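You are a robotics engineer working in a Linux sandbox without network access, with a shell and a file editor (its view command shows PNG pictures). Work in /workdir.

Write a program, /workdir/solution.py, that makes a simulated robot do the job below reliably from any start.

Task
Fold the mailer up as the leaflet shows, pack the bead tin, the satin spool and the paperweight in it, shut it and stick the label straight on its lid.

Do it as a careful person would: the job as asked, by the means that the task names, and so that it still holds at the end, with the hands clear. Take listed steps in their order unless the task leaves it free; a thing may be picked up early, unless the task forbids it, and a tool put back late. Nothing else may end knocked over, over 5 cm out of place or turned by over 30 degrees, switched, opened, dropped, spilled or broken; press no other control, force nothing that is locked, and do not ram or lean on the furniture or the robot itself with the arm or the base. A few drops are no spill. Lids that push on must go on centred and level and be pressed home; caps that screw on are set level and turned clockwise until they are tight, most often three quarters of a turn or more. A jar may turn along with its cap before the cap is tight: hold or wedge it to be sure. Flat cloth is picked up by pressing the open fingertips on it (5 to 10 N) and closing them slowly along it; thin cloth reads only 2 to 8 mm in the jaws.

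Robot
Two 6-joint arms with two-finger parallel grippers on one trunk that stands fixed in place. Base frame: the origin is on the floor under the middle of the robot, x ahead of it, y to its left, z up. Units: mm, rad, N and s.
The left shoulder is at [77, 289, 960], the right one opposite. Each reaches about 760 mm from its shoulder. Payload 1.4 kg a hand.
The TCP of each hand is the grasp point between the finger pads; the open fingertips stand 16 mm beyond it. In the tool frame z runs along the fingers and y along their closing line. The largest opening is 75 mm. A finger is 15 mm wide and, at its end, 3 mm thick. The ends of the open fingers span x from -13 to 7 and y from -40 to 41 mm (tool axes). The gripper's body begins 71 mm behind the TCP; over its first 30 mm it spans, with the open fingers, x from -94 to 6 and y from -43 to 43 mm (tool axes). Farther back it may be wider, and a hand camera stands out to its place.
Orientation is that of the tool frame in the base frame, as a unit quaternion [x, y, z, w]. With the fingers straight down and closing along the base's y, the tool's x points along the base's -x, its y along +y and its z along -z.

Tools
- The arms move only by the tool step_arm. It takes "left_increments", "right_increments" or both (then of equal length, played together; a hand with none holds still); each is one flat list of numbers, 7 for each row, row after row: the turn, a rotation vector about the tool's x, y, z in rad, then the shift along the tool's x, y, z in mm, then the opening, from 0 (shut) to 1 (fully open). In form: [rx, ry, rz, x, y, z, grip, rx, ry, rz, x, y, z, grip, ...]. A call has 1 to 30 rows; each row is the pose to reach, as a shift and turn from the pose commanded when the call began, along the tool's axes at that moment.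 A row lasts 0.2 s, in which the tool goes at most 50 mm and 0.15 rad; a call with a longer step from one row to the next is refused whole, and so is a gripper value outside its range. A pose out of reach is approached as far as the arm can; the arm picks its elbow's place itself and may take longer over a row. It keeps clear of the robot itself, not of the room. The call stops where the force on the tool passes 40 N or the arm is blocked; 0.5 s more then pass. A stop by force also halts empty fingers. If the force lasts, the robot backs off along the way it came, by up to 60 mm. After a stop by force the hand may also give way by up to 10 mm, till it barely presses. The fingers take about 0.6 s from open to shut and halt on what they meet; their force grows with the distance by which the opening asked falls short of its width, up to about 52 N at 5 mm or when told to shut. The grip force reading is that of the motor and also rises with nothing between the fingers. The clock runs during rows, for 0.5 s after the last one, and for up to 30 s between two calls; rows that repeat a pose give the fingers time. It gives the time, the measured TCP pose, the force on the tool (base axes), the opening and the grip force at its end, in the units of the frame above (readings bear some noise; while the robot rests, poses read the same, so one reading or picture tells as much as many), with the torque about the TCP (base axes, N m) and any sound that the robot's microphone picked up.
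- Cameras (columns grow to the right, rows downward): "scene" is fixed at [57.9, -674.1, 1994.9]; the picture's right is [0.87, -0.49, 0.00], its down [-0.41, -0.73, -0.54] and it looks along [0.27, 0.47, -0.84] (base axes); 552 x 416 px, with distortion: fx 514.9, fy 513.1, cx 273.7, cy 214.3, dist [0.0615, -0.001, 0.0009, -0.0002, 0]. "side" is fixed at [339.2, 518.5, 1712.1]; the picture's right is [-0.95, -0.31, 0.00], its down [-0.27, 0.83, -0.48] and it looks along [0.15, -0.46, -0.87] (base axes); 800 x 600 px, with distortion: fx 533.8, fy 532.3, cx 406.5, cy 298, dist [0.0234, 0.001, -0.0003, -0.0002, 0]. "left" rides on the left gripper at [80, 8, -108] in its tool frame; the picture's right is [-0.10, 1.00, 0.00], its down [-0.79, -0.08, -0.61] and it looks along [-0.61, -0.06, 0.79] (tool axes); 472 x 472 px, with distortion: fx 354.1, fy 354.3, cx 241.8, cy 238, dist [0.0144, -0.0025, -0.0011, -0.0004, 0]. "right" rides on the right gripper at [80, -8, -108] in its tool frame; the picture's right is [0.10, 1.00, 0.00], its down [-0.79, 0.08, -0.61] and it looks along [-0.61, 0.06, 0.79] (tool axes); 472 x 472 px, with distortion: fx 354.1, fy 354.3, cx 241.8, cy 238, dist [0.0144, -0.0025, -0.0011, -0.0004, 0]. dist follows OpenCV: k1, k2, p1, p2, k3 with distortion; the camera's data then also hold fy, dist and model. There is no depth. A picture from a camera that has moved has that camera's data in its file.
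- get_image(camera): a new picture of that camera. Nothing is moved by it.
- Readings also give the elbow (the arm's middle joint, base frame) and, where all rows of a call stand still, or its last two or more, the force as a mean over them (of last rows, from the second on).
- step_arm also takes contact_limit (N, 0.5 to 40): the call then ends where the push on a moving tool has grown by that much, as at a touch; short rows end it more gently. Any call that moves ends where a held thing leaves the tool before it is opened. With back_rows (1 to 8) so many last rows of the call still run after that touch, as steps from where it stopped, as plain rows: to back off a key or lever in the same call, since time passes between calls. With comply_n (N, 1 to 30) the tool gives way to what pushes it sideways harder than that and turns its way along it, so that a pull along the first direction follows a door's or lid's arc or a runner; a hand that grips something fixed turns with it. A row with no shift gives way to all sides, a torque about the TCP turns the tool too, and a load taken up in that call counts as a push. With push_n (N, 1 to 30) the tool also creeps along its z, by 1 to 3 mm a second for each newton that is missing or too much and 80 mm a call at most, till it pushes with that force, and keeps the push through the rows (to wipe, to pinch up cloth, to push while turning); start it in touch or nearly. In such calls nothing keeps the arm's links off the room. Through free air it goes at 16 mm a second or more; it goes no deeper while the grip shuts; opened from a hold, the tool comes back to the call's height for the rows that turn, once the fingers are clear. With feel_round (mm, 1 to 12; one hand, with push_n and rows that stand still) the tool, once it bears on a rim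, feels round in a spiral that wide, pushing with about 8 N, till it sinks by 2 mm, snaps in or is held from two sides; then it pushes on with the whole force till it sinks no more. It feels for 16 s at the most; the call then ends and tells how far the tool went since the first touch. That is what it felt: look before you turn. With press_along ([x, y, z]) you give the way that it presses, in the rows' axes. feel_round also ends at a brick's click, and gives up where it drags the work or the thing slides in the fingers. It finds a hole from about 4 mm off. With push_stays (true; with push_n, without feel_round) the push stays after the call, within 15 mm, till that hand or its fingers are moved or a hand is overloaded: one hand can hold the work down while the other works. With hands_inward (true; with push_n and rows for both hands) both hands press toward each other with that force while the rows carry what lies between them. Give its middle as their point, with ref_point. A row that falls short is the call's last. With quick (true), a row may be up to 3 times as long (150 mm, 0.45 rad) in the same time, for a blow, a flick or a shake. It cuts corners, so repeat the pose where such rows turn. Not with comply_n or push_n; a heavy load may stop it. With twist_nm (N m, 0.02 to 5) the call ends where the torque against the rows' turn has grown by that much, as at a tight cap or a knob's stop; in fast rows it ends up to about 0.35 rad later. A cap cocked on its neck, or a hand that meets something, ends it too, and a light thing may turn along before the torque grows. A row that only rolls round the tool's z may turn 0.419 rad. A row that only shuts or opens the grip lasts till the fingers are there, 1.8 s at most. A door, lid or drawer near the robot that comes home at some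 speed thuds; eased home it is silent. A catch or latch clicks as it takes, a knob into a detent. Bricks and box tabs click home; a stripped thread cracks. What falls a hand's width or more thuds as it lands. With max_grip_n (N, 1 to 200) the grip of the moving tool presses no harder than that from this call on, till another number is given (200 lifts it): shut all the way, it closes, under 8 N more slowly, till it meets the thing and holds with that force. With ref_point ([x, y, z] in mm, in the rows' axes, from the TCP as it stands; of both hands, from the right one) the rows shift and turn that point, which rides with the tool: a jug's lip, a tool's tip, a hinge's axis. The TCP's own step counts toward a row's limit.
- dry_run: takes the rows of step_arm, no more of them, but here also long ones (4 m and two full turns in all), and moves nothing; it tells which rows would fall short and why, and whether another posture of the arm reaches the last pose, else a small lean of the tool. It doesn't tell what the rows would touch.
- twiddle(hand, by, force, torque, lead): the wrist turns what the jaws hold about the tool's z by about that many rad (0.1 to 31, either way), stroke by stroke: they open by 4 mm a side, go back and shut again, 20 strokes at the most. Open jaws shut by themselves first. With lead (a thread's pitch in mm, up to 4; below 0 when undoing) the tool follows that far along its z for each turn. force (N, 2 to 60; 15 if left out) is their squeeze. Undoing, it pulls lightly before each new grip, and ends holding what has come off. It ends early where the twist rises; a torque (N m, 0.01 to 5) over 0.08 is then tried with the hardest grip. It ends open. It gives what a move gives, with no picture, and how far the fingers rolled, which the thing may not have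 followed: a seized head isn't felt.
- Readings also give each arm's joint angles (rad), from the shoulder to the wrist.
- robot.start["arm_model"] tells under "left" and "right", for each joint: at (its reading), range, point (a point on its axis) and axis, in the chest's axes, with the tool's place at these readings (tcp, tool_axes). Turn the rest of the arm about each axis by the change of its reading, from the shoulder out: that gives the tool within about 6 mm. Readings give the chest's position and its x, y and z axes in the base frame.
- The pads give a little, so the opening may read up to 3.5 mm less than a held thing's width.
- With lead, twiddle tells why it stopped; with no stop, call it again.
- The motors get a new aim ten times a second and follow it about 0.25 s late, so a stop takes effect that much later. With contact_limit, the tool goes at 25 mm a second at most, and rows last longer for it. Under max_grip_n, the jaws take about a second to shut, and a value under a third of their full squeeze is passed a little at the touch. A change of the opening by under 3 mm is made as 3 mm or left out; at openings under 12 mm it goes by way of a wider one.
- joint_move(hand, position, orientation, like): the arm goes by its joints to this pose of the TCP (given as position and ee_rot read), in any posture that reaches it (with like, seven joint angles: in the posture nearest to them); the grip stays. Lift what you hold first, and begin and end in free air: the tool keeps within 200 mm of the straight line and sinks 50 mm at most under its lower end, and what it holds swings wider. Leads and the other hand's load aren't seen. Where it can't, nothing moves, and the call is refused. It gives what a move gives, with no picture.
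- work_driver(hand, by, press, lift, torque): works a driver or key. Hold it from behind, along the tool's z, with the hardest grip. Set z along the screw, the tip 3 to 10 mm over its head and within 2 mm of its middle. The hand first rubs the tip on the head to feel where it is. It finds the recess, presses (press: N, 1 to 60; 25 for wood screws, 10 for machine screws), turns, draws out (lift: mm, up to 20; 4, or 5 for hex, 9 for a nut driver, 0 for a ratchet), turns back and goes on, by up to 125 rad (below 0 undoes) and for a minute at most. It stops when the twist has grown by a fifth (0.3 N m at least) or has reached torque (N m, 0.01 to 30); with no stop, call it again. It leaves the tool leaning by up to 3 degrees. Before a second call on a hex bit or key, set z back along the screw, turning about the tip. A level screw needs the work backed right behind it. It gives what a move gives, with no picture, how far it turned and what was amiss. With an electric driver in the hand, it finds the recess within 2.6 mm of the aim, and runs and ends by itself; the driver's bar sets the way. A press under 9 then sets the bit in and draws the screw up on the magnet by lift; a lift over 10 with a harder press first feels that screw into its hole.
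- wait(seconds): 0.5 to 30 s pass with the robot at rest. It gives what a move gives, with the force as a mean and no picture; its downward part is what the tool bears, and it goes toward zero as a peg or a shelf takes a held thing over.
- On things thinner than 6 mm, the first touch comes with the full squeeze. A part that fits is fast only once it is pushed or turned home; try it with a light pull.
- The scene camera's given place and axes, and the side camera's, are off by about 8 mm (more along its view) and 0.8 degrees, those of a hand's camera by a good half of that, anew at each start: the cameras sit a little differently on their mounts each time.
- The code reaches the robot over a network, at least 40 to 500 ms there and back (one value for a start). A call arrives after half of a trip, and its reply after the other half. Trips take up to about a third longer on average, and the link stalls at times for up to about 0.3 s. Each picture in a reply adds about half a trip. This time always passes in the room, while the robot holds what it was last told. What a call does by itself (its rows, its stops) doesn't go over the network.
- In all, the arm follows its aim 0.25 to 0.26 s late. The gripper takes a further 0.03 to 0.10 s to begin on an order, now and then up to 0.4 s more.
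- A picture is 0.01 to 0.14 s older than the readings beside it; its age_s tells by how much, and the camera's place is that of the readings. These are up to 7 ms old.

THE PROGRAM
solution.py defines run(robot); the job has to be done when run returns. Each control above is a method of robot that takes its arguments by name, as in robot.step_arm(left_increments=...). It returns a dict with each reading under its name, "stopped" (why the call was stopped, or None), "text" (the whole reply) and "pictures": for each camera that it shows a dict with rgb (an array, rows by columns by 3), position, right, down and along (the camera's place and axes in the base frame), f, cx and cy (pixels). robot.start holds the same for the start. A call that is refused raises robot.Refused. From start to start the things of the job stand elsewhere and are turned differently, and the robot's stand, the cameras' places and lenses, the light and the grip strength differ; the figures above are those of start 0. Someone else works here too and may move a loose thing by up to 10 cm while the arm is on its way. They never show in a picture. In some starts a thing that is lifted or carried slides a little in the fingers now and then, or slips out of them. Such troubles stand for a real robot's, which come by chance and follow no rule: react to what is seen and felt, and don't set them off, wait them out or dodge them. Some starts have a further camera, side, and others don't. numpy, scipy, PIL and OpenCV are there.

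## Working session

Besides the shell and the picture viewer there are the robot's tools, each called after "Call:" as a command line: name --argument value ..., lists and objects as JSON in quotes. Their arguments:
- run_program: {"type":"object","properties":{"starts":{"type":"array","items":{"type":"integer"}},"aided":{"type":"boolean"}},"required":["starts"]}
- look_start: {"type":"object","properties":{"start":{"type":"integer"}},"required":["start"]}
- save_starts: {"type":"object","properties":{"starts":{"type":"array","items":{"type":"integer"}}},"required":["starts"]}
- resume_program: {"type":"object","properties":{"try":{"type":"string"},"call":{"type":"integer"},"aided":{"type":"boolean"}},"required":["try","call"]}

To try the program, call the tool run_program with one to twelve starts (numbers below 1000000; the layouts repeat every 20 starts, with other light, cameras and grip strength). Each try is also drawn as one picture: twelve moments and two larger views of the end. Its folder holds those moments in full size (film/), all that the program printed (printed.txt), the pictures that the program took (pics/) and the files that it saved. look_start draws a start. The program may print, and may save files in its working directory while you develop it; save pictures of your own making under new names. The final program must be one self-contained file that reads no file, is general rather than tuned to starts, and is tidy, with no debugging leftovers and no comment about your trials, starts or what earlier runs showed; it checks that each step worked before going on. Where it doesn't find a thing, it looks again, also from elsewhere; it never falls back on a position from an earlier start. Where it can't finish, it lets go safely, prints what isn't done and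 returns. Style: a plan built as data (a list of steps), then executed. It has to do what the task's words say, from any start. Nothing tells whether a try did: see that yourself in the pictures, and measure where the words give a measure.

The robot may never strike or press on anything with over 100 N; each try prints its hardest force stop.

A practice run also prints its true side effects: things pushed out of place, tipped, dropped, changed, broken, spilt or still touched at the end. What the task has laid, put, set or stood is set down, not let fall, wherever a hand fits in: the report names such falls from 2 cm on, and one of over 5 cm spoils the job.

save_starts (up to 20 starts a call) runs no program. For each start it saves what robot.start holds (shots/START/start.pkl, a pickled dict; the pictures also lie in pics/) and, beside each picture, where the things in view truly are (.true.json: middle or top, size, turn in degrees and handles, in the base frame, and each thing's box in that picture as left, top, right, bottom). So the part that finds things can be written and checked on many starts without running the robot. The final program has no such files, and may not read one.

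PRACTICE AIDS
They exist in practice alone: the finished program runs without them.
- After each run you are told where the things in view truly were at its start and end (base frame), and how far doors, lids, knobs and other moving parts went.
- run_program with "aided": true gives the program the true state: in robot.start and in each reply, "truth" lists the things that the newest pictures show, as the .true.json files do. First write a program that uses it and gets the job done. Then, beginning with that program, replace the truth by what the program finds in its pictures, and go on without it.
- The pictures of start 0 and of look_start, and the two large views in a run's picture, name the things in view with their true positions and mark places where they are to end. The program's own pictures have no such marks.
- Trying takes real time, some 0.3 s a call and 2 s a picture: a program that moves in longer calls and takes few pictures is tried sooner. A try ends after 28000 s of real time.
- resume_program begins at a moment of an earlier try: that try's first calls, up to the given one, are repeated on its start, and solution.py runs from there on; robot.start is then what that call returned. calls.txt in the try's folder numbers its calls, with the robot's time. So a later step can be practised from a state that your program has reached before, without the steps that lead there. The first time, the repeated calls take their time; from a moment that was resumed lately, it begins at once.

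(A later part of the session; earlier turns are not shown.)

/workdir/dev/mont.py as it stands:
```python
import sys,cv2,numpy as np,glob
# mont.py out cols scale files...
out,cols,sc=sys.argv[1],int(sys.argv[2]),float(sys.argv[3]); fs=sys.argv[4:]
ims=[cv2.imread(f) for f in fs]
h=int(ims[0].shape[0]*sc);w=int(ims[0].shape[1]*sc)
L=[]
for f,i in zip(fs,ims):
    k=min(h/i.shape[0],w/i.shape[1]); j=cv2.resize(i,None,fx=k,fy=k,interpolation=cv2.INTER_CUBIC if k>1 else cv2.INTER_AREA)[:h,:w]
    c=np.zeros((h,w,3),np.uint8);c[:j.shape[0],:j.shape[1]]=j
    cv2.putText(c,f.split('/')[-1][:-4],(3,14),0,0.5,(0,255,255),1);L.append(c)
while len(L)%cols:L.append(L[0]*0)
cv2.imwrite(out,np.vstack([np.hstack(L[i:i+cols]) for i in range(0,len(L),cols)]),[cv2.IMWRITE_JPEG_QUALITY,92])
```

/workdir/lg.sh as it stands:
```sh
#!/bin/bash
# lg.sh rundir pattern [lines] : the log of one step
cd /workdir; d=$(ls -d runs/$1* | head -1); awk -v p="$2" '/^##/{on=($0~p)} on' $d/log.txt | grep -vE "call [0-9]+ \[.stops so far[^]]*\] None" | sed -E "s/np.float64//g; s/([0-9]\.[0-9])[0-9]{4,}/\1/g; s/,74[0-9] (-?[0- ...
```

View /tmp/a.png

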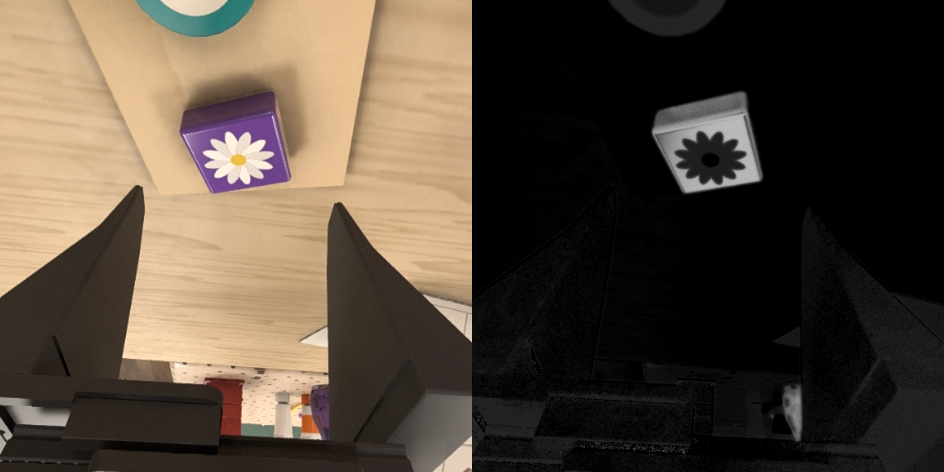

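```bash
cd /workdir; d=$(ls -d runs/091_start30*); ls $d/pics | grep png | awk -F_ '$1>=780' | head -40 | tr '\n' ' '; python3 dev/mont.py /tmp/a.png 2 1 $d/pics/874_left.png $d/pics/875_right.png $(ls $d/pics/*_left.png | awk -F/ '{split($NF,a,"_"); if(a[1]<874)p=$0} END{print p}') $(ls $d/pics/*_right.png | awk -F/ '{split($NF,a,"_"); if(a[1]<874)p=$0} END{print p}')
```

```text
782_right.png 786_left.png 787_right.png 788_scene.png 789_side.png 792_right.png 805_right.png 809_left.png 810_right.png 811_scene.png 812_side.png 823_left.png 824_right.png 825_scene.png 826_side.png 849_left.png 850_right.png 851_scene.png 852_side.png 874_left.png 875_right.png 876_scene.png 877_side.png 899_left.png 900_right.png 901_scene.png 902_side.png 913_left.png 914_right.png 915_scene.png 916_side.png 942_left.png 943_right.png 944_scene.png 945_side.png 948_left.png 949_right.png 950_scene.png 951_side.png 954_left.png 
```

View /tmp/a.png

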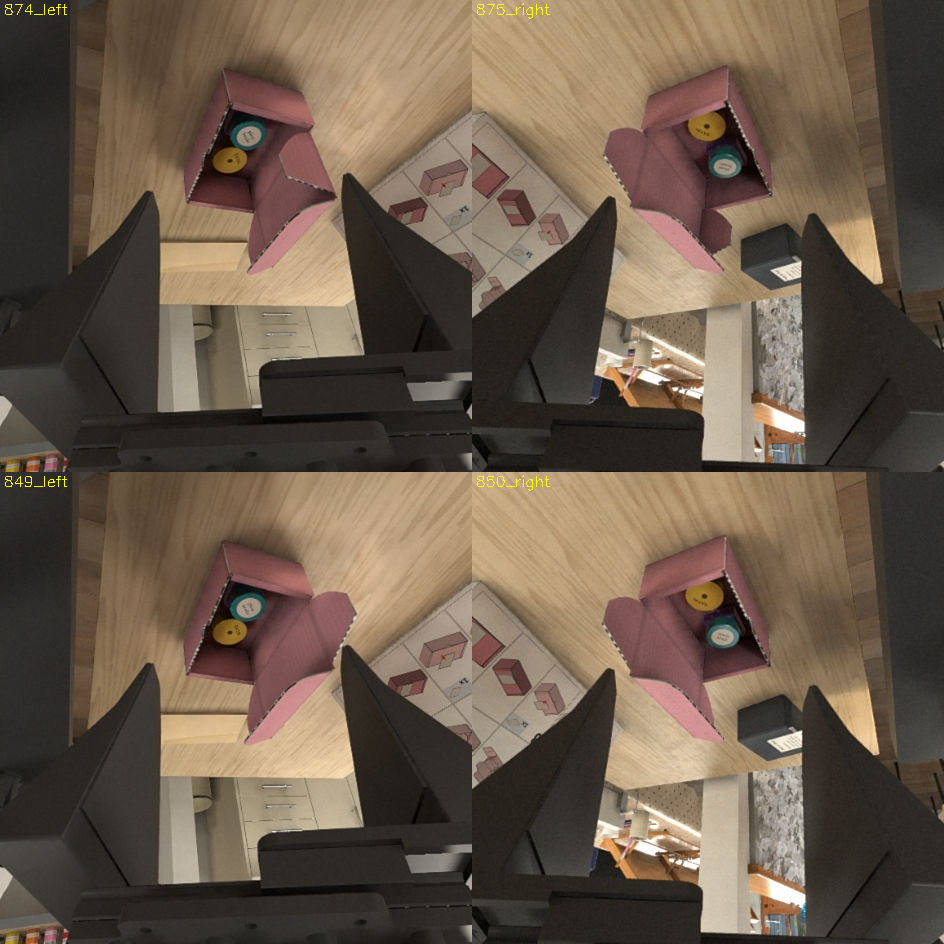

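```bash
cd /workdir; d=$(ls -d runs/091_start30*); python3 - $d <<'P'
import cv2,sys,numpy as np
d=sys.argv[1]
out=[]
for f,(u,v,r) in (('942_left',(260,170,110)),('943_right',(215,170,110)),('944_scene',None or (0,0,0)),('945_side',(0,0,0))):
    im=cv2.imread(f'{d}/pics/{f}.png')
    if not r:
        b,g,rr=[im[...,i].astype(int) for i in range(3)]; m=((rr-g>45)&(b-g>-8)).astype(np.uint8)
        n,l,s,c=cv2.connectedComponentsWithStats(m); k=1+s[1:,4].argmax(); u,v=c[k]; r=70
    k=236/r
    out.append(cv2.warpAffine(im,np.array([[k,0,236-k*u],[0,k,236-k*v]]),(472,472),flags=cv2.INTER_CUBIC))
cv2.imwrite('/tmp/a.png',np.vstack([np.hstack(out[:2]),np.hstack(out[2:])]))
P
```

```text
(no output)
```

View /tmp/a.png

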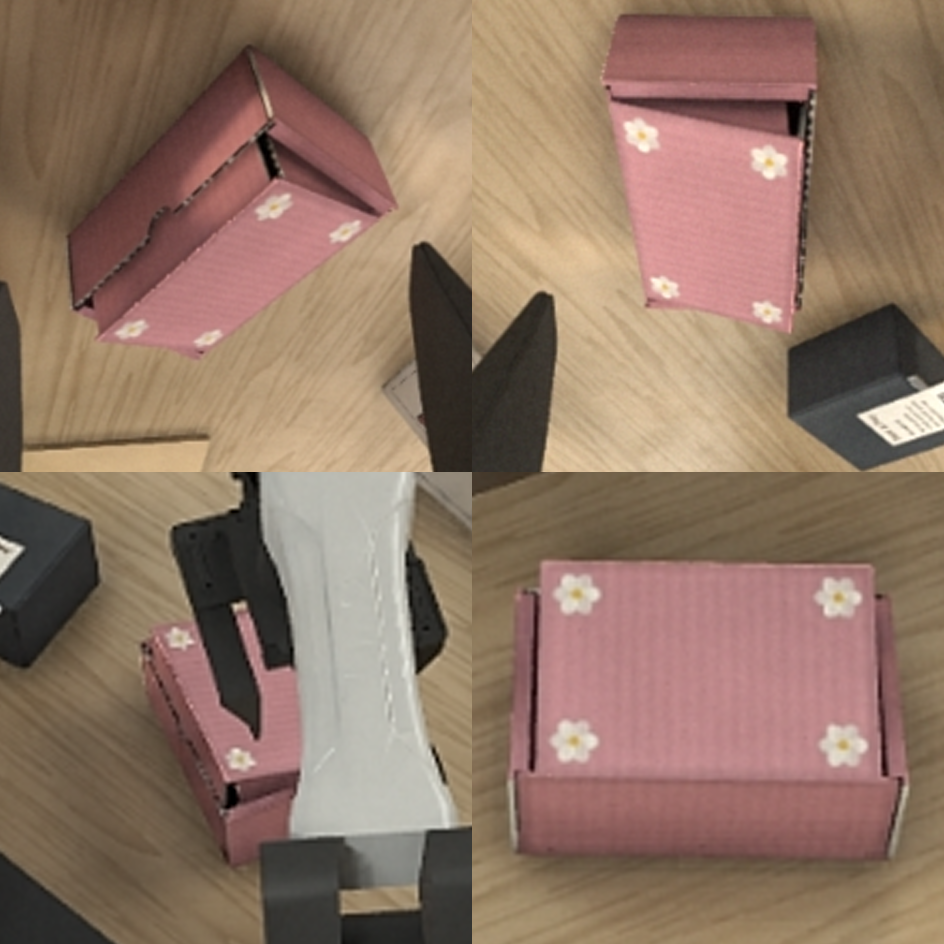

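```bash
cd /workdir; export OMP_NUM_THREADS=1 OPENBLAS_NUM_THREADS=1; grep -n "HANDS =" -A3 src/*.py; sed -n 60,136p src/32_model.py
(time python3 dev/grid.py 'j.push([(j.right,"right back ear",(67,-127))],"right back ear",80,j.flap_spots(),down=12)' 'fw=86 bw=88 Rbe=-20 Lbe=-20' '(375,400)' '(40,120,200)' '(-20,-10,0,15)') > /tmp/g1 2>&1 &
python3 dev/grid.py 'j.push([(j.left,"left back ear",(67,127))],"left back ear",80,j.flap_spots(),down=12)' 'fw=86 bw=80 Rbe=86 Lbe=-20' '(375,400)' '(40,120,200)' '(-15,0,10,20)'; wait; cat /tmp/g1
```

```text
src/32_model.py:86:HANDS = np.array([hand(yaw, lean, towards * 360 / count) for yaw in np.arange(-135, 136, 22.5)
src/32_model.py-87-                  for lean, count in ((0, 1), (17, 8), (34, 12), (50, 16), (66, 16)) for towards in range(count)])
src/32_model.py-88-
src/32_model.py-89-

# ---------------------------------------------------------------- keeping clear

class Slab:
    """A convex outline with a thickness, as something to keep clear of."""

    def __init__(self, pose, outline, low, high):
        corners = np.array(outline, float)
        normals = unit((np.roll(corners, -1, axis=0) - corners) @ np.array([[0, -1.0], [1, 0]]))
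        self.normals = normals * np.sign(((corners - corners.mean(axis=0)) * normals).sum(axis=1))[:, None]
        self.pose, self.offsets, self.low, self.high = pose, (corners * self.normals).sum(axis=1), low, high

    def distance(self, points):
        p = self.pose.R.T @ points.reshape(-1, 3).T - (self.pose.p @ self.pose.R)[:, None]
        across, up = (self.normals @ p[:2] - self.offsets[:, None]).max(axis=0), np.maximum(self.low - p[2], p[2] - self.high)
        return (np.sqrt(np.maximum(across, 0) ** 2 + np.maximum(up, 0) ** 2) + np.minimum(np.maximum(across, up), 0)).reshape(points.shape[:-1])


def block(pose, half_x, half_y, height):
    return Slab(pose, [(half_x, half_y), (half_x, -half_y), (-half_x, -half_y), (-half_x, half_y)], -50, height)


PLINTH = block(flat(-22, 0, 0), 200, 430, 128)      # the robot's own stand
TRUNK = block(flat(-60, 0, 0), 200, 400, 330)


HANDS = np.array([hand(yaw, lean, towards * 360 / count) for yaw in np.arange(-135, 136, 22.5)
                  for lean, count in ((0, 1), (17, 8), (34, 12), (50, 16), (66, 16)) for towards in range(count)])


STOOP = turn(Y, -18)                # leans a hand so that its body is over its fingertips


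@cache
def hand_balls(side):
    """Balls that fill a shut hand, from its fingertips: x, y, z, radius, and the share of the opening they move by."""
    balls = [(x, s * r, z, r, s / 2) for z, r, n in ((-13, 3.3, 3), (-23, 4.7, 3), (-35, 6.5, 3), (-49, 9, 3), (-63, 12, 3))
             for x in np.linspace(0.75 * z - 6 + r, 6 - r, n) for s in (-1, 1)]
    balls += [(x, s * 32, -85, 11, s / 8) for x in (-83, -55, -28, -1) for s in (-1, 0, 1)]
    balls += [(-44, 0, z, 30, 0) for z in (-120, -150)] + [(88, side * 8, -131, 21, 0), (55, side * 5, -118, 14, 0), (20, 0, -110, 16, 0)]
    return np.array(balls)


FINGER_BALLS = 30                                   # how many of them belong to the fingers
COARSE = np.r_[0, 1, 4, 5, 12, 13, 16, 17, 24:62]   # those that matter to the other arm


def arm_balls(arm, rows, sent=False):
    """Centres (row, ball, 3) and radii of the balls that fill a hand and its arm: as they are, or as commanded."""
    q = np.array([row[0] for row in rows])
    tip, R, joints, axes = arm.true_chain(q)
    if sent:
        tip, R, joints, axes = arm.chain(q + arm.give(q, np.array([row[2] for row in rows])))
        tip = tip + R @ TIP
    balls, openings = hand_balls(arm.side), OPENING * np.array([row[1] for row in rows])
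    local = balls[:, :3] + openings[:, None, None] * balls[:, 4:] * Y
    wrist = tip - R @ vec(44, 0, 182)
    links = [tip - R @ vec(0, 0, 5 if arm.load else 100), wrist, joints[:, 4], joints[:, 4] + 0.8 * (joints[:, 4] - wrist), (wrist + joints[:, 3]) / 2]
    links += [joints[:, a] + t * (joints[:, a - 1] - joints[:, a]) for a in (3, 2) for t in (0, 0.2, 0.4, 0.6, 0.8)]
    centres = np.concatenate([tip[:, None] + local @ R.swapaxes(1, 2), np.stack(links, axis=1)], axis=1)
    return centres, np.r_[balls[:, 3], arm.load, 32, 32, 42, 34, np.full(10, 40.0)]


def gap(mine, theirs):
    """For each row of one set of balls, the least gap to any row of another. Balls that add nothing are left out."""
    (centres, radii), (others, sizes) = [(c[:, COARSE], r[COARSE]) for c, r in (mine, theirs)]
    others = np.c_[others.reshape(-1, 3), np.tile(sizes, len(others))]
    others = others[np.unique((others / 9).round(), axis=0, return_index=True)[1]]
    gaps = (cdist(centres.reshape(-1, 3), others[:, :3]) - others[:, 3]).min(axis=1)
    return (gaps.reshape(centres.shape[:2]) - radii).min(axis=1)


def finger_edges(opening, side):
    """Points along the edges of one finger, from the middle between the fingertips, and the edges' directions."""
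    s = np.r_[np.arange(0, 30, 0.75), np.arange(30, 68, 2)]
    edges = np.array([np.c_[x, side * (opening / 2 + y), -s] for x in (6 + 0 * s, -6 - 0.75 * s) for y in (0 * s, 2.7 + 0.28 * s)])
    return np.stack([edges, unit(np.gradient(edges, axis=1))]).reshape(2, -1, 3)
j.push([(j.left,"left back ear",(67,127))],"left back ear",80,j.flap_spots(),down=12) | columns: x (375, 400) by yaw (-15, 0, 10, 20)
  40  99  99  10  10 |  99  99  11  10
 120  99  27  10  10 |  99  42  99  10
 200  99  28  19  10 |  99  99  19  10
j.push([(j.right,"right back ear",(67,-127))],"right back ear",80,j.flap_spots(),down=12) | columns: x (375, 400) by yaw (-20, -10, 0, 15)
  40   6   6  99  93 |   5   6  34  93
 120   6   5  99  85 |   5   6  34  99
 200   6   5  34  94 |   5   5  53  99

real	0m57.342s
user	0m44.428s
sys	0m7.768s
```

```bash
cd /workdir; export OMP_NUM_THREADS=1 OPENBLAS_NUM_THREADS=1; 
python3 dev/grid.py 'detail(*(lambda c,k:(c,j.left,k))(*j.push_keys(j.left,"left back ear",(67,127),"left back ear",80,(0,0),lambda a,l:{},["left back ear"],[])),"left lid wing","left outer wall","lid")' 'fw=86 bw=80 Rbe=86 Lbe=-20' '(385,)' '(100,)' '(20,)' > /tmp/g1 &
python3 dev/grid.py 'detail(*(lambda c,k:(c,j.right,k))(*j.push_keys(j.right,"right back ear",(67,-127),"right back ear",80,(0,0),lambda a,l:{},["right back ear"],[])),"right lid wing","right outer wall","lid")' 'fw=86 bw=88 Rbe=-20 Lbe=-20' '(385,)' '(100,)' '(-15,)'; python3 dev/grid.py 'detail(*(lambda c,k:(c,j.right,k))(*j.push_keys(j.right,"right back ear",(67,-127),"right back ear",150,(0,0),lambda a,l:{},["right back ear"],[])),"right lid wing","right outer wall","lid")' 'fw=86 bw=88 Rbe=40 Lbe=-20' '(385,)' '(100,)' '(-15,)'; wait; cat /tmp/g1
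```

```text
detail(*(lambda c,k:(c,j.right,k))(*j.push_keys(j.right,"right back ear",(67,-127),"right back ear",80,(0,0),lambda a,l:{},["right back ear"],[])),"right lid wing","right outer wall","lid") | columns: x (385,) by yaw (-15,)
[-34] [  95. -135.   32.] z [-0.3  0.7 -0.6] x [-0.9 -0.1  0.3] at [0. 0. 0.] 0.66 [(61, 5), (51, 4), (73, 5)]
[-34] [  87. -114.   13.] z [-0.3  0.7 -0.6] x [-0.9 -0.1  0.3] at [ 6. -5. -9.] 0.66 [(53, 41), (33, 4), (51, 5)]
[-22] [  77. -121.   13.] z [-0.3  0.7 -0.6] x [-0.9 -0.3  0.1] at [ 6. -4. -3.] 0.66 [(42, 41), (26, 4), (53, 5)]
[-11] [  70. -125.   14.] z [-0.2  0.7 -0.7] x [-0.9 -0.3 -0.1] at [  6.   6. -12.] 0.72 [(32, 41), (20, 4), (54, 3)]
[1] [  63. -127.   14.] z [-0.   0.8 -0.6] x [-0.9 -0.2 -0.3] at [  6.   6. -12.] 0.81 [(30, 38), (15, 4), (54, 3)]
[12] [  53. -128.   14.] z [-0.   0.8 -0.6] x [-1.  -0.1 -0.1] at [ 6.  3. -2.] 0.8 [(32, 41), (14, 4), (54, 3)]
[23] [  45. -126.   14.] z [-0.   0.8 -0.6] x [-1. -0. -0.] at [ 6.  3. -0.] 0.81 [(32, 41), (15, 4), (54, 1)]
[35] [  36. -124.   15.] z [ 0.1  0.8 -0.7] x [-1.   0.  -0.1] at [ 6.  3. -0.] 0.86 [(26, 38), (15, 4), (51, 1)]
[46] [  29. -119.   15.] z [ 0.3  0.7 -0.7] x [-1.   0.1 -0.3] at [ 6.  3. -1.] 0.66 [(22, 35), (15, 4), (50, 1)]
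[57] [  23. -113.   15.] z [ 0.3  0.7 -0.6] x [-1.   0.3 -0.1] at [ 6.  3. -0.] 0.62 [(27, 35), (15, 4), (49, 1)]
[69] [  17. -106.   15.] z [ 0.3  0.7 -0.6] x [-0.9  0.4 -0. ] at [6. 3. 0.] 0.61 [(29, 35), (16, 4), (46, 1)]
[80] [ 14. -98.  16.] z [ 0.3  0.7 -0.6] x [-0.9  0.4  0. ] at [6. 3. 0.] 0.62 [(23, 35), (16, 0), (45, 7)]
[67] [  18. -108.   15.] z [ 0.3  0.7 -0.6] x [-0.9  0.4 -0. ] at [ 6.  3. -0.] 0.6 [(30, 35), (16, 4), (47, 1)]
[53] [  25. -116.   15.] z [ 0.3  0.7 -0.6] x [-1.   0.2 -0.2] at [ 6.  3. -0.] 0.62 [(25, 35), (15, 4), (49, 1)]
[40] [  33. -122.   15.] z [ 0.2  0.7 -0.7] x [-1.   0.1 -0.2] at [ 6.  3. -1.] 0.76 [(24, 38), (15, 4), (50, 1)]
[27] [  42. -126.   15.] z [-0.   0.8 -0.6] x [-1. -0. -0.] at [ 6.  3. -0.] 0.81 [(32, 38), (15, 4), (53, 1)]
[27] [  42. -149.   34.] z [-0.   0.8 -0.6] x [-1. -0. -0.] at [0. 0. 0.] 0.78 [(51, 27), (35, 4), (76, 1)]
 100   5
detail(*(lambda c,k:(c,j.right,k))(*j.push_keys(j.right,"right back ear",(67,-127),"right back ear",150,(0,0),lambda a,l:{},["right back ear"],[])),"right lid wing","right outer wall","lid") | columns: x (385,) by yaw (-15,)
[26] [  45. -150.   34.] z [-0.   0.8 -0.6] x [ 0.7 -0.5 -0.5] at [0. 0. 0.] 0.51 [(42, 24), (35, 5), (74, 0)]
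[26] [  45. -127.   14.] z [-0.   0.8 -0.6] x [ 0.7 -0.5 -0.5] at [-15.   2. -12.] 0.57 [(24, 36), (14, 5), (51, 0)]
[38] [  35. -123.   15.] z [-0.   0.8 -0.6] x [ 0.7 -0.5 -0.5] at [-10.   4.  -6.] 0.6 [(24, 36), (14, 5), (51, 0)]
[49] [  27. -118.   15.] z [-0.   0.8 -0.6] x [ 0.7 -0.5 -0.5] at [-10.   2.  -6.] 0.64 [(25, 36), (15, 5), (51, 2)]
[60] [  21. -111.   15.] z [-0.   0.8 -0.6] x [ 0.7 -0.5 -0.5] at [-7. -1. -1.] 0.63 [(27, 36), (15, 5), (48, 4)]
[71] [  16. -104.   15.] z [-0.   0.8 -0.6] x [ 0.7 -0.5 -0.5] at [-7. -3. -1.] 0.64 [(25, 39), (15, 5), (49, 10)]
[83] [ 13. -95.  16.] z [-0.   0.8 -0.6] x [ 0.7 -0.5 -0.5] at [-6. -3. -0.] 0.66 [(22, 39), (15, 5), (45, 10)]
[94] [ 12. -87.  16.] z [-0.   0.8 -0.6] x [ 0.7 -0.5 -0.5] at [-6. -3. -0.] 0.68 [(18, 39), (15, 5), (44, 16)]
[105] [ 12. -78.  16.] z [-0.   0.8 -0.6] x [ 0.6 -0.5 -0.6] at [-6. -3. -0.] 0.74 [(13, 39), (15, 5), (38, 16)]
[116] [ 14. -70.  15.] z [ 0.   0.7 -0.7] x [ 0.4 -0.6 -0.7] at [-6. -3. -0.] 0.81 [(8, 39), (17, 5), (27, 50)]
[128] [ 18. -63.  15.] z [ 0.2  0.6 -0.8] x [ 0.4 -0.8 -0.5] at [-7. -3. -1.] 0.94 [(16, 39), (23, 5), (26, 39)]
[139] [ 23. -56.  15.] z [ 0.3  0.5 -0.8] x [ 0.4 -0.8 -0.3] at [-7. -3. -1.] 1.04 [(19, 39), (28, 5), (21, 39)]
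[150] [ 30. -50.  15.] z [ 0.3  0.5 -0.8] x [ 0.4 -0.8 -0.3] at [-6. -3. -0.] 1.08 [(12, 39), (33, 5), (12, 39)]
[136] [ 22. -57.  15.] z [ 0.3  0.5 -0.8] x [ 0.4 -0.8 -0.3] at [-7. -3. -1.] 1.03 [(20, 39), (27, 5), (23, 39)]
[122] [ 16. -66.  15.] z [ 0.1  0.7 -0.7] x [ 0.4 -0.7 -0.6] at [-7. -3. -1.] 0.88 [(10, 39), (20, 5), (26, 36)]
[108] [ 13. -76.  16.] z [-0.   0.8 -0.6] x [ 0.5 -0.6 -0.7] at [-6. -3. -0.] 0.76 [(11, 39), (15, 5), (37, 16)]
[95] [ 12. -86.  16.] z [-0.   0.8 -0.6] x [ 0.7 -0.5 -0.5] at [-6. -3. -0.] 0.68 [(17, 39), (15, 5), (43, 16)]
[81] [ 14. -97.  16.] z [-0.   0.8 -0.6] x [ 0.7 -0.5 -0.5] at [-6. -3. -0.] 0.65 [(22, 39), (15, 5), (46, 10)]
[67] [  18. -107.   15.] z [-0.   0.8 -0.6] x [ 0.7 -0.5 -0.5] at [-7. -3. -1.] 0.64 [(27, 39), (15, 5), (49, 4)]
[67] [  18. -129.   35.] z [-0.   0.8 -0.6] x [ 0.7 -0.5 -0.5] at [0. 0. 0.] 0.57 [(40, 39), (34, 5), (66, 2)]
 100   6
detail(*(lambda c,k:(c,j.left,k))(*j.push_keys(j.left,"left back ear",(67,127),"left back ear",80,(0,0),lambda a,l:{},["left back ear"],[])),"left lid wing","left outer wall","lid") | columns: x (385,) by yaw (20,)
[-34] [ 97. 135.  28.] z [-0.3 -0.7 -0.6] x [-0.9  0.1  0.3] at [0. 0. 0.] 0.53 [(56, 39), (50, 5), (71, 4)]
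[-34] [ 88. 114.   8.] z [-0.3 -0.7 -0.6] x [-0.9  0.1  0.3] at [  6.   6. -10.] 0.66 [(43, 39), (33, 5), (50, 4)]
[-22] [ 80. 120.  10.] z [-0.3 -0.7 -0.6] x [-0.9  0.1  0.3] at [ 6.  5. -8.] 0.67 [(39, 39), (26, 5), (52, 4)]
[-11] [ 73. 125.  11.] z [-0.2 -0.7 -0.7] x [-1.   0.2  0.1] at [  6.  -7. -17.] 0.68 [(28, 39), (19, 5), (53, 4)]
[1] [ 67. 127.  12.] z [-0.  -0.8 -0.6] x [-0.9  0.2 -0.3] at [  6.  -6. -13.] 0.68 [(26, 36), (15, 5), (54, 0)]
[12] [ 56. 128.  14.] z [-0.  -0.8 -0.6] x [-1.   0.1 -0.1] at [  6.  -5. -10.] 0.68 [(30, 36), (14, 5), (55, 2)]
[23] [ 47. 127.  16.] z [-0.  -0.8 -0.6] x [-1.  0.  0.] at [ 6. -3. -2.] 0.68 [(29, 36), (16, 3), (54, 0)]
[35] [ 38. 124.  17.] z [-0.  -0.8 -0.6] x [-1.  0.  0.] at [ 6. -3. -0.] 0.68 [(27, 36), (17, 1), (51, 0)]
[46] [ 31. 119.  18.] z [-0.  -0.8 -0.6] x [-1.  0. -0.] at [ 6. -3. -0.] 0.69 [(24, 33), (19, 5), (48, 0)]
[57] [ 25. 113.  19.] z [-0.  -0.8 -0.6] x [-1.  -0.2  0.2] at [ 6. -3.  0.] 0.69 [(26, 36), (18, 1), (46, 0)]
[69] [ 20. 106.  20.] z [-0.  -0.8 -0.6] x [-0.9 -0.2  0.3] at [ 6. -3.  0.] 0.69 [(25, 36), (17, 1), (44, 0)]
[80] [16. 97. 21.] z [ 0.  -0.8 -0.6] x [-0.9 -0.2  0.3] at [ 6. -3.  0.] 0.7 [(20, 36), (18, 1), (41, 6)]
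[67] [ 20. 107.  20.] z [-0.  -0.8 -0.6] x [-0.9 -0.2  0.3] at [ 6. -3.  0.] 0.69 [(26, 36), (17, 1), (44, 0)]
[53] [ 27. 115.  19.] z [-0.  -0.8 -0.6] x [-1.  -0.1  0.1] at [ 6. -3.  0.] 0.69 [(25, 36), (18, 1), (47, 0)]
[40] [ 35. 122.  18.] z [-0.  -0.8 -0.6] x [-1.  0. -0.] at [ 6. -3. -0.] 0.68 [(26, 36), (18, 1), (50, 0)]
[27] [ 44. 126.  16.] z [-0.  -0.8 -0.6] x [-1.  0.  0.] at [ 6. -3. -1.] 0.68 [(28, 36), (16, 3), (53, 0)]
[27] [ 44. 149.  35.] z [-0.  -0.8 -0.6] x [-1.  0.  0.] at [0. 0. 0.] 0.67 [(49, 26), (37, 1), (76, 0)]
 100  10
```

```bash
cd /workdir; cat src/45_look.py src/70_pack.py
```

```text
    # ------------------------------------------------------------ looking

    def rest_pose(self, arm):
        """Where a hand waits, and its camera sees the whole mailer from its own side, from as far off as its reach allows."""
        y = 40 * round(self.box.p[1] / 40)
        if (arm.name, y) not in self.rests:
            poses, costs, target = [], [], vec(385, y, TABLE + 50)
            for bearing, rise, distance, roll in product(range(110, 146, 5), range(38, 51, 3), range(380, 501, 15), (-10, 0, 10)):
                ray = -turn(Z, arm.side * bearing) @ vec(cosd(rise), 0, sind(rise))
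                R = turn(ray, roll) @ hand(arm.side * bearing + 180, 64 - rise, arm.side * bearing + 180)
                poses.append(Pose(target - distance * ray - R @ arm.true_mount().p, R))
                costs.append(((bearing - 120) / 10) ** 2 + ((rise - 46) / 4) ** 2 + (roll / 12) ** 2 - distance / 20)
            self.rests[arm.name, y] = poses[np.argmin(np.where(arm.posture(poses)[1] > 0.1, costs, np.inf))]
        return self.rests[arm.name, y]

    def resting(self, arm):
        return np.linalg.norm(arm.goal.p - self.rest_pose(arm).p) < 12

    def view(self, name):
        """A picture with its camera's true place."""
        camera, arm = self.picture(name), getattr(self, name, None)
        camera.pose = arm.pose * arm.true_mount() if arm else self.fixed.get(name, camera.pose)
        hide_robot(camera, self.arms)
        if self.woods.get(name) is None:
            self.woods[name] = camera.wood(80)
        if self.woods[name] is None:
            camera.free[:] = 0
        else:
            camera.balance(self.woods[name])
        return camera

    def views(self):
        for arm in self.arms:
            if not self.resting(arm):
                self.leave(arm)
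        self.settle()
        return [self.view(name) for name in ("left", "right", *self.fixed)]

    def aside(self, arm, wide):
        return arm.sweep(Pose((300, arm.side * wide, 960), hand(arm.side * 10)), OPENING)

    def find_blank(self):
        """Take the hands aside, and find the flat blank and, by it, the fixed cameras."""
        names, self.fixed = [name for name in self.robot.start["pictures"] if name not in ("left", "right")], {}
        for wide in (430, 520, 330):
            self.play({arm: self.aside(arm, wide) for arm in self.arms})
            cameras = [self.view(name) for name in names]
            half = [point for cut in CUTS for point in cut]
            score, self.box = spot(cameras, "mailer", TABLE, np.array(half + [(x, -y) for x, y in half[::-1]]), range(-60, 61, 2), 20,
                                   lambda grid: grid[..., 0] > 150)
            for name, camera in zip(names, cameras):
                share, placed, _ = place_camera(camera, self.box, [np.zeros(6)], (14, 8, 5, 3), (0.015, 8))
                LOG(' blank', name, round(score, 2), round(share, 2), self.box.p, round(self.box.yaw))
                if share > 0.4:
                    self.fixed[name] = placed.pose
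            if self.fixed:
                return cameras
        raise Failed("the mailer is not to be seen")

    def view_poses(self, arm, count):
        """Joint readings from which a hand sees the blank well, as unlike each other as its reach allows."""
        rng = np.random.default_rng(0)
        poses = []
        for _ in range(600):
            R = hand(rng.uniform(-110, 110)) @ turn(Y, rng.uniform(-5, 35)) @ turn(X, rng.uniform(-25, 25))
            target = self.box((rng.uniform(-20, 90), rng.uniform(-60, 60), 0))
            pose = Pose(target - R @ (unit(vec(-0.4, 0, 0.92)) * rng.uniform(230, 300) + vec(80, 0, -124)), R)
            if pose.p[2] > 835 and pose.p[0] > 270 and self.box.inv()(pose.p)[0] < 150:
                poses.append(pose)
        q, room = arm.posture(poses)
        q = q[room > 0.12]
        scaled = q * vec(2, 2, 1.5, 2, 2, 1)
        chosen = [int(np.argmin(np.abs(q[:, 5]) + np.abs(q[:, 4] - 1.57)))]
        while len(chosen) < min(count, len(q)):
            chosen.append(int(np.linalg.norm(scaled[:, None] - scaled[chosen], axis=2).min(axis=1).argmax()))
        return q[sorted(chosen, key=lambda i: q[i, 5])]

    def calibrate(self, arm):
        """Look at the blank from many postures, last from the hand's place of rest, and fit the arm's errors to that."""
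        views, seeds = [], [vec(a, b, 0, 0, 0, 0) for a in (0, -2, 2) for b in (0, -2, 2)]
        arm.errors = ARM_PRIOR[0].copy()
        for q in [*self.view_poses(arm, 9), None]:
            self.play({arm: arm.sweep(self.rest_pose(arm)) if q is None else arm.sweep_joints(q)})
            self.settle()
            camera = self.picture(arm.name).at(arm.pose * arm.true_mount())
            share, placed, edges = place_camera(camera, self.box, seeds, (30 if len(views) < 3 else 14, 14, 8, 5, 4))
            if share > 0.62:
                views.append((arm.q, arm.drift, placed, edges))
                fit_arm(arm, views, self.box)
        misfit = fit_arm(arm, views, self.box, finger_ends([v[2] for v in views], arm.true_mount())) if len(views) > 5 else np.inf
        LOG(arm.name, len(views), round(misfit, 2), (arm.errors - ARM_PRIOR[0]) / ARM_PRIOR[1])
        if misfit > 2.5:
            raise Failed(f"the {arm.name} hand's pictures of the blank do not fit together")

    def on_table(self, grid):
        return (self.edge.inv()(grid)[..., 0] > 10) & (self.things["leaflet"].distance(grid) > 10) & (grid[..., 0] < self.things["leaflet"].pose.p[0] + 40)

    def survey(self, cameras):
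        """Find the table's edge and what stands round the mailer."""
        blank = self.box(FLAT_EDGES[0])[:, 0]
        self.edge = spot(cameras, "table", TABLE, np.array([(30, 260), (0, 260), (0, -260), (30, -260)]), range(-12, 13, 2), 30,
                         lambda grid: (np.abs(grid[..., 0] - blank.min() + 35) < 50) & (np.abs(grid[..., 1] - self.box.p[1]) < 40))[1]
        foot = spot(cameras, "leaflet", TABLE, np.array([(60, 205), (0, 205), (0, -205), (60, -205)]), range(-12, 13, 2), 30,
                    lambda grid: (grid[..., 0] > blank.max()) & (np.abs(grid[..., 1] - self.box.p[1]) < 130))[1]
        self.things = {"leaflet": Slab(foot * Pose(R=turn(Y, -66)), [(-20, 260), (340, 260), (340, -260), (-20, -260)], -100, 4)}
        self.find_items(cameras)
        row = np.array([self.items[name].p for name in ITEMS])
        along = np.linalg.svd(row - row.mean(axis=0))[2][0]
        self.things["board"] = block(flat(*row.mean(axis=0)[:2], np.degrees(np.arctan2(along[1], along[0]))), 133, 63, BOARD + 1)
        self.find_feeder(cameras)
        LOG(' survey edge', self.edge.p, round(self.edge.yaw), 'foot', foot.p, round(foot.yaw), 'board', self.things["board"].pose.p, round(self.things["board"].pose.yaw))

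    def find_items(self, cameras):
        for name in (name for name in ITEMS if name not in self.done):
            score, pose = spot(cameras, name, TABLE + 22, closed(26 * np.array(ROUND)), [0], 14, self.on_table)
            LOG('  item', name, round(score, 2), solid_error(name, pose))
            if score > 0.08:
                self.note_item(name, pose)
            elif name not in self.items:
                raise Failed(f"the {name} is not to be seen")

    def note_item(self, name, pose):
        on_board = "board" not in self.things or self.things["board"].distance(vec(*pose.p[:2], TABLE)) < 0
        self.items[name] = flat(*pose.p[:2], pose.yaw, TABLE + ITEM + BOARD * on_board)
        self.things[name] = Slab(flat(*pose.p[:2], 0), 29 * np.array(ROUND[::3]), -50, ITEM + BOARD)

    def find_feeder(self, cameras):
        """Find the label's feeder, and look at the label from above."""
        arm, square = self.left, 62 * np.array([(1, 1), (1, -1), (-1, -1), (-1, 1)])
        score, feeder = spot(cameras, "feeder", TABLE + FEEDER / 2, closed(square), range(-45, 45, 10), 20,
                             lambda grid: self.on_table(grid) & (self.edge.inv()(grid)[..., 0] > 50))
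        LOG('  feeder', round(score, 2), feeder.p)
        self.things["feeder"] = block(flat(*feeder.p[:2], feeder.yaw), 80, 80, FEEDER + 1)
        near, mount = flat(feeder.p[0] - 25, feeder.p[1], 0, TABLE + FEEDER), arm.true_mount()
        Rs = [hand(yaw) @ turn(Y, lean) for lean in (0, 10, -10, 20, -20) for yaw in (0, 25, -25, 50)]
        poses = [Pose(near.p - R @ (mount.p + 270 * unit(vec(-0.34, 0, 0.94))), R) for R in Rs]
        self.travel(arm, poses[np.argmax(np.minimum(arm.posture(poses)[1], 0.15))], OPENING)
        self.settle()
        self.items["label"] = find_solid(self.view(arm.name), "label", LABEL, 0, near, range(-60, 61, 5))
        self.things["feeder"] = block(self.items["label"] * Pose((39, 0, -FEEDER)), 62, 62, FEEDER + 1)

    def set_up(self):
        def measure():
            cameras = self.find_blank()
            for arm in self.arms:
                self.calibrate(arm)
                if arm is self.left:
                    self.play({arm: self.aside(arm, 480)})
            self.play({self.left: self.left.sweep(self.rest_pose(self.left))})
            for name, camera in zip([name for name in self.robot.start["pictures"] if name not in ("left", "right")], cameras):
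                camera.pose = self.fixed.get(name, camera.pose)
            self.survey(cameras + self.views())
            self.done.add("set up")

        return 0, measure

    def backdrop(self, camera):
        """Where a picture shows the leaflet, or what lies beyond the table's edge."""
        grid = camera.on_level(np.mgrid[:camera.lit.shape[0]:8, :camera.lit.shape[1]:8][::-1].reshape(2, -1).T, TABLE)
        return cv2.resize(np.uint8(~self.on_table(grid)).reshape(-(-camera.lit.shape[0] // 8), -1), camera.lit.shape[::-1])

    def estimate(self, cameras):
        """See where the mailer is and how its creases stand, starting from what should have become of it."""
        sights, box, angles = [Sight(camera, self.backdrop(camera)) for camera in cameras], self.box, self.angles
        if "floor" in self.stirred:
            box = seek_place(sights, box, angles, 16)
        angles = seek_angles(sights, box, angles, self.stirred | {"back wall"}, 2)
        for _ in range(3):
            box, angles = refine(sights, seek_place(sights, box, angles, 8), angles)
            angles, before = seek_angles(sights, box, angles, HINGES, 8), angles
            if angles == before:
                break
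        self.box, self.angles = box, {**angles, "floor": 0.0}
        for side in (side for side in SIDES if angles[side + " outer wall"] > 80):
            self.angles.update({name: 90.0 for name in HINGES if side in name and ("wall" in name or "ear" in name and angles[name] > 45)})

    def look(self):
        self.cameras = self.views()
        self.estimate(self.cameras)
        self.stirred = set()

    # ------------------------------------------------------------ packing

    def grasp_key(self, name):
        """The Key in which the right hand takes a thing by its sides, leaning so that it will fit into the mailer."""
        item = self.items[name]
        keys = [(self.right, Key(Pose(item.p - 12 * Z, hand(yaw) @ STOOP), OPENING), abs(yaw - 90 - self.box.yaw) / 60)
                for yaw in wrap(item.yaw + np.arange(0, 360, 90 if name == "paperweight" else 15))]
        return self.best_key(keys, [name, "board"])[2]

    def see_item(self, name, near):
        self.settle()
        return find_solid(self.view("right"), name, ITEMS[name], ITEM, near, range(-45, 45, 10) if name == "paperweight" else [0])

    def pick(self, name):
        """Go over a thing, and look till it is where the hand is headed for. Then lift it."""
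        arm = self.right
        for _ in range(4):
            before = self.items[name]
            self.travel(arm, self.grasp_key(name).backed(60).pose, OPENING)
            self.note_item(name, self.see_item(name, before))
            if np.linalg.norm(self.items[name].p - before.p) < 10 and abs(wrap(self.items[name].yaw - before.yaw, 90)) < 15:
                break
        key = self.reach(arm, self.grasp_key(name)); show(self, 'at', arm)
        self.move(arm, 0.0, *[key.pose] * 7, max_grip_n=20); show(self, 'grip', arm)
        if not 42 < arm.opening < 54:
            raise Failed(f"the fingers have not got the {name} squarely")
        arm.load = 28.0
        del self.things[name]
        self.move(arm, key.pose.shifted(70 * Z), step=12); show(self, 'up', arm)

    def in_mailer(self, points):
        return np.all(np.abs(self.box.inv()(points)[..., :2]) < (HALF_X, HALF_Y), axis=-1)

    def set_down(self, name, place, rim, over):
        """Lower what the right hand holds into the mailer till it rests, and let go. If it slips, it lies under the hand."""
        arm, near = self.right, place.shifted(12 * Z)
        try:
            self.travel(arm, over)
            self.move(arm, rim, near, near, step=8); show(self, 'over', arm)
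            down = place.shifted(near.p - arm.pose.p)
            self.move(arm, down, down.shifted(-3 * Z), down.shifted(-3 * Z), step=3); show(self, 'down', arm)
        finally:
            arm.load, self.items[name] = 0.0, flat(*arm.pose.p[:2], 0, TABLE + ITEM)
        self.move(arm, arm.opening + 9, *[arm.goal] * 3, down.shifted(rim.p - place.p), over, OPENING, over, over, step=10, max_grip_n=200); show(self, 'out', arm)

    def pack(self, name, y, layer):
        """Take a thing from the board, set it down in the mailer, and look that it is there."""
        def put():
            self.find_items(self.cameras)
            if self.in_mailer(self.items[name].p):
                self.things.pop(name, None)
                self.travel(arm, over, OPENING)
            else:
                self.pick(name)
                self.set_down(name, place, rim, over)
            self.settle()
            score, _ = spot([self.view(arm.name)], name, place.p[2] + 12, closed(26 * np.array(ROUND)), [0], 10, self.in_mailer); LOG('  packed', name, round(score, 2), solid_error(name, _)); items_in_box(self)
            if score > 0.08 or self.tries["pack the " + name] >= 2:
                self.done.add(name)

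        arm, place = self.right, self.box * Pose((-2, y, CARD + ITEM * layer + 6), hand(90) @ STOOP)
        rim, over = place.shifted((64 - ITEM * layer) * Z), place.shifted(self.box.R @ vec(-10, 0, 82 - ITEM * layer))
        room = self.rate(arm, [Key(pose, 56) for pose in (place, place.towards(rim, 0.5), rim, over)], ["floor"])
        LOG('  place', room)
        return 16 - min(16, room[0]), put
```

```bash
cd /workdir; cat src/34_find.py src/78_label.py; X='^ *(lag|slide|pin |stroke|option|best_key|shut)' ./lg.sh 091_start37 'pack the paper' 24; grep -E "^ ?(items|found|things|board)" runs/091_start37*/log.txt | head -5 | cut -c1-250
```

```text
# ---------------------------------------------------------------- finding things

BOARD, ITEM, FEEDER = 9.0, 18.0, 75.0       # heights
ROUND = [(cosd(a), sind(a)) for a in range(0, 360, 15)]
ITEMS = {"paperweight": 24 * np.array([(1, 1), (1, -1), (-1, -1), (-1, 1)]), "satin spool": 25 * np.array(ROUND), "bead tin": 24 * np.array(ROUND)}
LABEL = np.array([(45, 30), (45, -30), (-45, -30), (-45, 30)])
# How like each thing a pixel is, from -1 to 1 once clipped, by how much redder, bluer and lighter it is than the table.
LOOKS = {"mailer": lambda red, blue, light: (red + blue - 0.26) / 0.12,
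         "table": lambda red, blue, light: (light + 0.5) / 0.2,
         "leaflet": lambda red, blue, light: np.minimum(blue - 0.1, 0.1 - red) / 0.06,
         "feeder": lambda red, blue, light: np.minimum(-light - 0.7, blue) / 0.2,
         "label": lambda red, blue, light: np.minimum((light + 0.45) / 0.2, (blue - 0.1) / 0.05),
         "bead tin": lambda red, blue, light: (-red - 0.42) / 0.2,
         "satin spool": lambda red, blue, light: (-blue - 0.36) / 0.2,
         "paperweight": lambda red, blue, light: (blue - 0.54) / 0.15}


def likeness(camera, name):
    return np.clip(LOOKS[name](*camera.tint.transpose(2, 0, 1)), -1, 1)


def hide_robot(camera, arms):
    """Mark where the arms stand in a picture."""
    camera.free = np.ones_like(camera.lit)
    for arm in arms:
        pose = arm.pose
        body = [(x, y, z) for x in (-94, 8) for y in (-62, 62) for z in (-84, -100)]
        own = np.linalg.norm((pose * arm.true_mount()).p - camera.pose.p) < 30
        for part in [finger_edges(arm.opening, side)[0] for side in (-1, 1)] + [body] if own else []:
            hull = cv2.convexHull(np.int32(camera.project(pose(part))))
            cv2.fillPoly(camera.free, [hull], 0)
            cv2.polylines(camera.free, [hull], True, 0, 14)
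        centres, radii = arm_balls(arm, [(arm.q, arm.grip)])
        for centre, radius in zip(camera.pose.inv()(centres[0]), radii + 14) if not own else []:
            if centre[2] > 100:
                cv2.circle(camera.free, camera.pixels(centre).astype(int).tolist(), int(camera.focal[0] * radius / centre[2]), 0, -1)
    camera.free[[0, -1]] = camera.free[:, [0, -1]] = 0


def spot(cameras, name, z, outline, yaws, rim, allowed):
    """Slide an outline over a map of what the pictures show at a height: (how well it fits at best, its pose there)."""
    grid = level_grid(z)
    seen = np.array([camera.sample(camera.free, grid) for camera in cameras], np.float32)
    evidence = (seen * [camera.sample(likeness(camera, name), grid) for camera in cameras]).sum(axis=0) / (seen.sum(axis=0) + 0.3)
    half, best = int((np.linalg.norm(outline, axis=1).max() + rim) / CELL), (-np.inf,)
    for yaw in yaws:
        shape, corners = np.zeros((2 * half + 1,) * 2, np.float32), np.int32((outline @ turn(Z, yaw)[:2, :2].T / CELL + half)[:, ::-1].round())
        cv2.polylines(shape, [corners], False, -1, int(2 * rim / CELL))
        cv2.fillPoly(shape, [corners], 1)
        shape = np.where(shape > 0, 1 / np.sum(shape > 0), shape / np.sum(shape < 0)).astype(np.float32)
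        score = cv2.filter2D(evidence, -1, shape, borderType=cv2.BORDER_CONSTANT) / 2
        score[~allowed(grid)] = -1
        i, j = np.unravel_index(score.argmax(), score.shape)
        best = max(best, (score[i, j], *grid[i, j, :2], yaw))
    return best[0], flat(*best[1:], z)


def closed(outline):
    return np.vstack([outline, outline[:1]])


def fit_solid(camera, name, outline, height, pose):
    """Move an upright prism, given by its top, till its rim fits a picture: (the share of the rim that fits, its pose).
    Rounded edges may make it look smaller all round."""
    image, corners = likeness(camera, name), np.array([(x, y, z) for z in (0, -height) for x, y in outline])
    for reach in (16, 10, 6, 4):
        hull = corners[cv2.convexHull(np.float32(camera.project(pose(corners))), returnPoints=False)[:, 0]]
        sides = [(a, b) for a, b in zip(hull, np.roll(hull, -1, axis=0)) if np.linalg.norm(b - a) > 1]
        points, along = np.swapaxes([(a + (b - a) * t, unit(b - a)) for a, b in sides
                                     for t in np.linspace(0, 1, 3 + int(np.linalg.norm(b - a) / 4))[1:-1]], 0, 1)
        heights, pixels, normals = camera.steps(image, pose(points), along @ pose.R.T, (points + Z * height / 2) @ pose.R.T, reach)
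        fit = least_squares(lambda v: np.r_[((camera.project((pose * flat(*v[:3], 0))(points)) - pixels) * normals).sum(axis=1)[heights > 0.2] - v[3], v / 10],
                            np.zeros(4), loss="cauchy", f_scale=reach / 5)
        pose = pose * flat(*fit.x[:3], 0)
    return np.sum(np.abs(fit.fun[:-4]) < 2.5) / len(points), pose


def find_solid(camera, name, outline, height, near, yaws):
    """Where a picture shows a thing, within a hand's width of where it is thought to be."""
    rough = spot([camera], name, near.p[2], closed(outline), yaws, 12, lambda grid: np.linalg.norm(grid - near.p, axis=2) < 130)[1]
    share, pose = fit_solid(camera, name, outline, height, rough)
    LOG('  solid', name, round(share, 2), pose.p, round(pose.yaw, 1), solid_error(name, pose))
    if share < 0.4:
        raise Failed(f"the {name} is not to be seen where it should be")
    return pose

    # ------------------------------------------------------------ labelling

    def label_key(self):
        """How well, and in what Key, the left hand can take the label by its free end and lay it on the lid."""
        arm, lid = self.left, self.box * Pose((0, 0, WALL + CARD))
        grips = [Pose((-15 - 13 * cosd(pitch), 0, 13 * sind(pitch)), turn(Y, pitch - 90) @ hand(yaw) @ turn(Y, spin))
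                 for pitch in (20, 27, 34, 41, 48) for yaw in (-90, 90) for spin in range(-60, 61, 15)]
        rows, joints = self.key_rows(arm, [Key(lid * grip.shifted(d), 0) for d in ((-40, 0, 12), (0, 0, 0), (12, 0, 45), (12, 0, 85)) for grip in grips])
        later = np.min([100 * joints, *self.room(arm, rows, touching=LID_PANELS).values()], axis=0).reshape(4, -1).min(axis=0)
        later = np.minimum(later, 100 * arm.posture([self.items["label"] * grip.shifted((20, 0, 85)) for grip in grips])[1])
        options = [(arm, Key(self.items["label"] * grip, 56), -12 * grip.R[2, 2] + 8 * abs(grip.R[1, 2]) + 2 * max(0, 8 - room)) for grip, room in zip(grips, later)]
        return self.best_key(options, ["feeder"])[::2]

    def peel(self):
        """Pinch the label's free end and lift it off its feeder. Tells where the fingertips hold it."""
        self.find_feeder(self.cameras)
        arm, label, key = self.left, self.items["label"], self.label_key()[1]
        grip = label.inv() * key.pose
        key = self.reach(arm, key); show(self, 'at', arm); zoom(self, 'at', label.p)
        self.move(arm, 0.0, *[key.pose] * 6); show(self, 'shut', arm); zoom(self, 'shut', label.p)
        LOG('  held', label.inv()(arm.pose.p), grip.p, grip.R[:, 2])
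        self.move(arm, key.pose.shifted(label.R @ vec(8, 0, 40)), key.pose.shifted(label.R @ vec(20, 0, 85)), step=4); show(self, 'up', arm); zoom(self, 'up', label.p)
        return grip

    def dab_key(self, x, arms):
        """How well, by which hand and in what Key two fingertips can best bear on the lid."""
        keys = [(arm, Key(self.box * Pose((x, 0, WALL + CARD + 6 * abs(R[2, 0])), R), 30), 5 * (1 + R[2, 2]) + abs(yaw) / 30)
                for arm in arms for yaw in (-90, -45, 0, 45, 90) for lean in (0, 15, -15, 30, -30) for R in [hand(yaw) @ turn(Y, lean)]]
        return self.best_key(keys, ["lid"], None if len(arms) == 1 else [])

    def lay(self, grip):
        """Set the label's far end on the lid, let the rest down after it, and hold it there while the left hand lets go."""
        def at(a, up=0):
            return self.box * grip.shifted((60 - 60 * cosd(a), 0, WALL + CARD + up + 60 * sind(a)))

        arm, slope = self.left, np.degrees(np.arccos(abs(grip.R[2, 1]))) + 7
        arm.load = 55.0
        self.travel(arm, at(slope, 45))
        arm.load = 0.0
        self.move(arm, *[at(slope, 12)] * 2, step=5); show(self, 'over', arm); zoom(self, 'over', self.box((0, 0, 65)))
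        off = at(slope, 12).p - arm.pose.p
        self.move(arm, *[at(a).shifted(off) for a in (*np.linspace(slope, 0, 5), 0)], step=3); show(self, 'lay', arm); zoom(self, 'lay', self.box((0, 0, 65)), 110, 'right', *self.fixed)
        pin = self.dab_key(18, [self.right])[2]
        self.pin(self.right, pin, 8); show(self, 'pin', self.right); zoom(self, 'pin', self.box((0, 0, 65)))
        here = arm.goal
        self.move(arm, 14, *[here] * 4, *[here.shifted(self.box.R @ vec(-d, 0, 4 + d / 5)) for d in (15, 40)], step=3); show(self, 'out', arm); zoom(self, 'out', self.box((0, 0, 65)))
        self.leave(arm)
        self.unpin(self.right, pin)
        self.leave(self.right)
        self.done.add("label")

    def lay_label(self):
        return self.label_key()[0], lambda: self.lay(self.peel())

    def press_label(self):
        def dab():
            for x in (30, 0, -30):
                self.pin(arm, key.shifted(x * self.box.R[:, 0]), 10); show(self, 'dab', arm)
                self.unpin(arm, key)
            self.leave(arm); zoom(self, 'end', self.box((0, 0, 65)))
            self.done.add("label pressed")

        cost, arm, key = self.dab_key(0, self.arms)
        return cost, dab
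## pack the paperweight 0 call 629
 place ((4.6), 'tuck')
 shift [360. 70.] -28 drag 0
634 pinched r at[-55.4 -2.1 41.2] err[0.8 -2.1 -1.5] felt[-0.2 -0.4 1.2] op2.4 | M374,66,742 -19 t1 
635 dragged r at[-71. 8.3 41.6] err[2.3 -1.7 -1.1] felt[-0.4 -0.3 1.2] op2.4 | M359,74,742 -27 t1 
 state fw=89 bw=88 Lfe=90 Lbe=90 Low=90 Lwt=90 Liw=90 Rfe=90 Rbe=90 Row=90 Rwt=90 Riw=90
 look 29 call 642 box [360.4 70.1] -28 cpu 260 01:37
 place ((5.0), 'tuck')
 item paperweight 0.18 ('err', array([-16.6, 921. ]), (11.0))
 item satin spool 0.57 ('err', array([2.5, 2.2]), (17.0))
 item bead tin 0.27 ('err', array([9.1, 0.8]), (17.0))
!! pack the paperweight the right hand cannot reach [384. 651. 803.]
 state fw=89 bw=88 Lfe=90 Lbe=90 Low=90 Lwt=90 Liw=90 Rfe=90 Rbe=90 Row=90 Rwt=90 Riw=90
 look 30 call 646 box [360.6 70.2] -28 cpu 264 01:44
## pack the paperweight 1 call 646
 place ((4.9), 'tuck')
 item paperweight 0.18 ('err', array([-16.6, 921. ]), (11.0))
 item satin spool 0.57 ('err', array([2.5, 2.2]), (17.0))
 item bead tin 0.27 ('err', array([9.1, 0.8]), (17.0))
!! pack the paperweight the right hand cannot reach [384. 651. 803.]
 state fw=89 bw=88 Lfe=90 Lbe=90 Low=90 Lwt=90 Liw=90 Rfe=90 Rbe=90 Row=90 Rwt=90 Riw=90
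 look 31 call 650 box [360.7 70.3] -28 cpu 267 01:55
## pack the paperweight 2 call 650
 place ((6.6), 'left lid wing')
```

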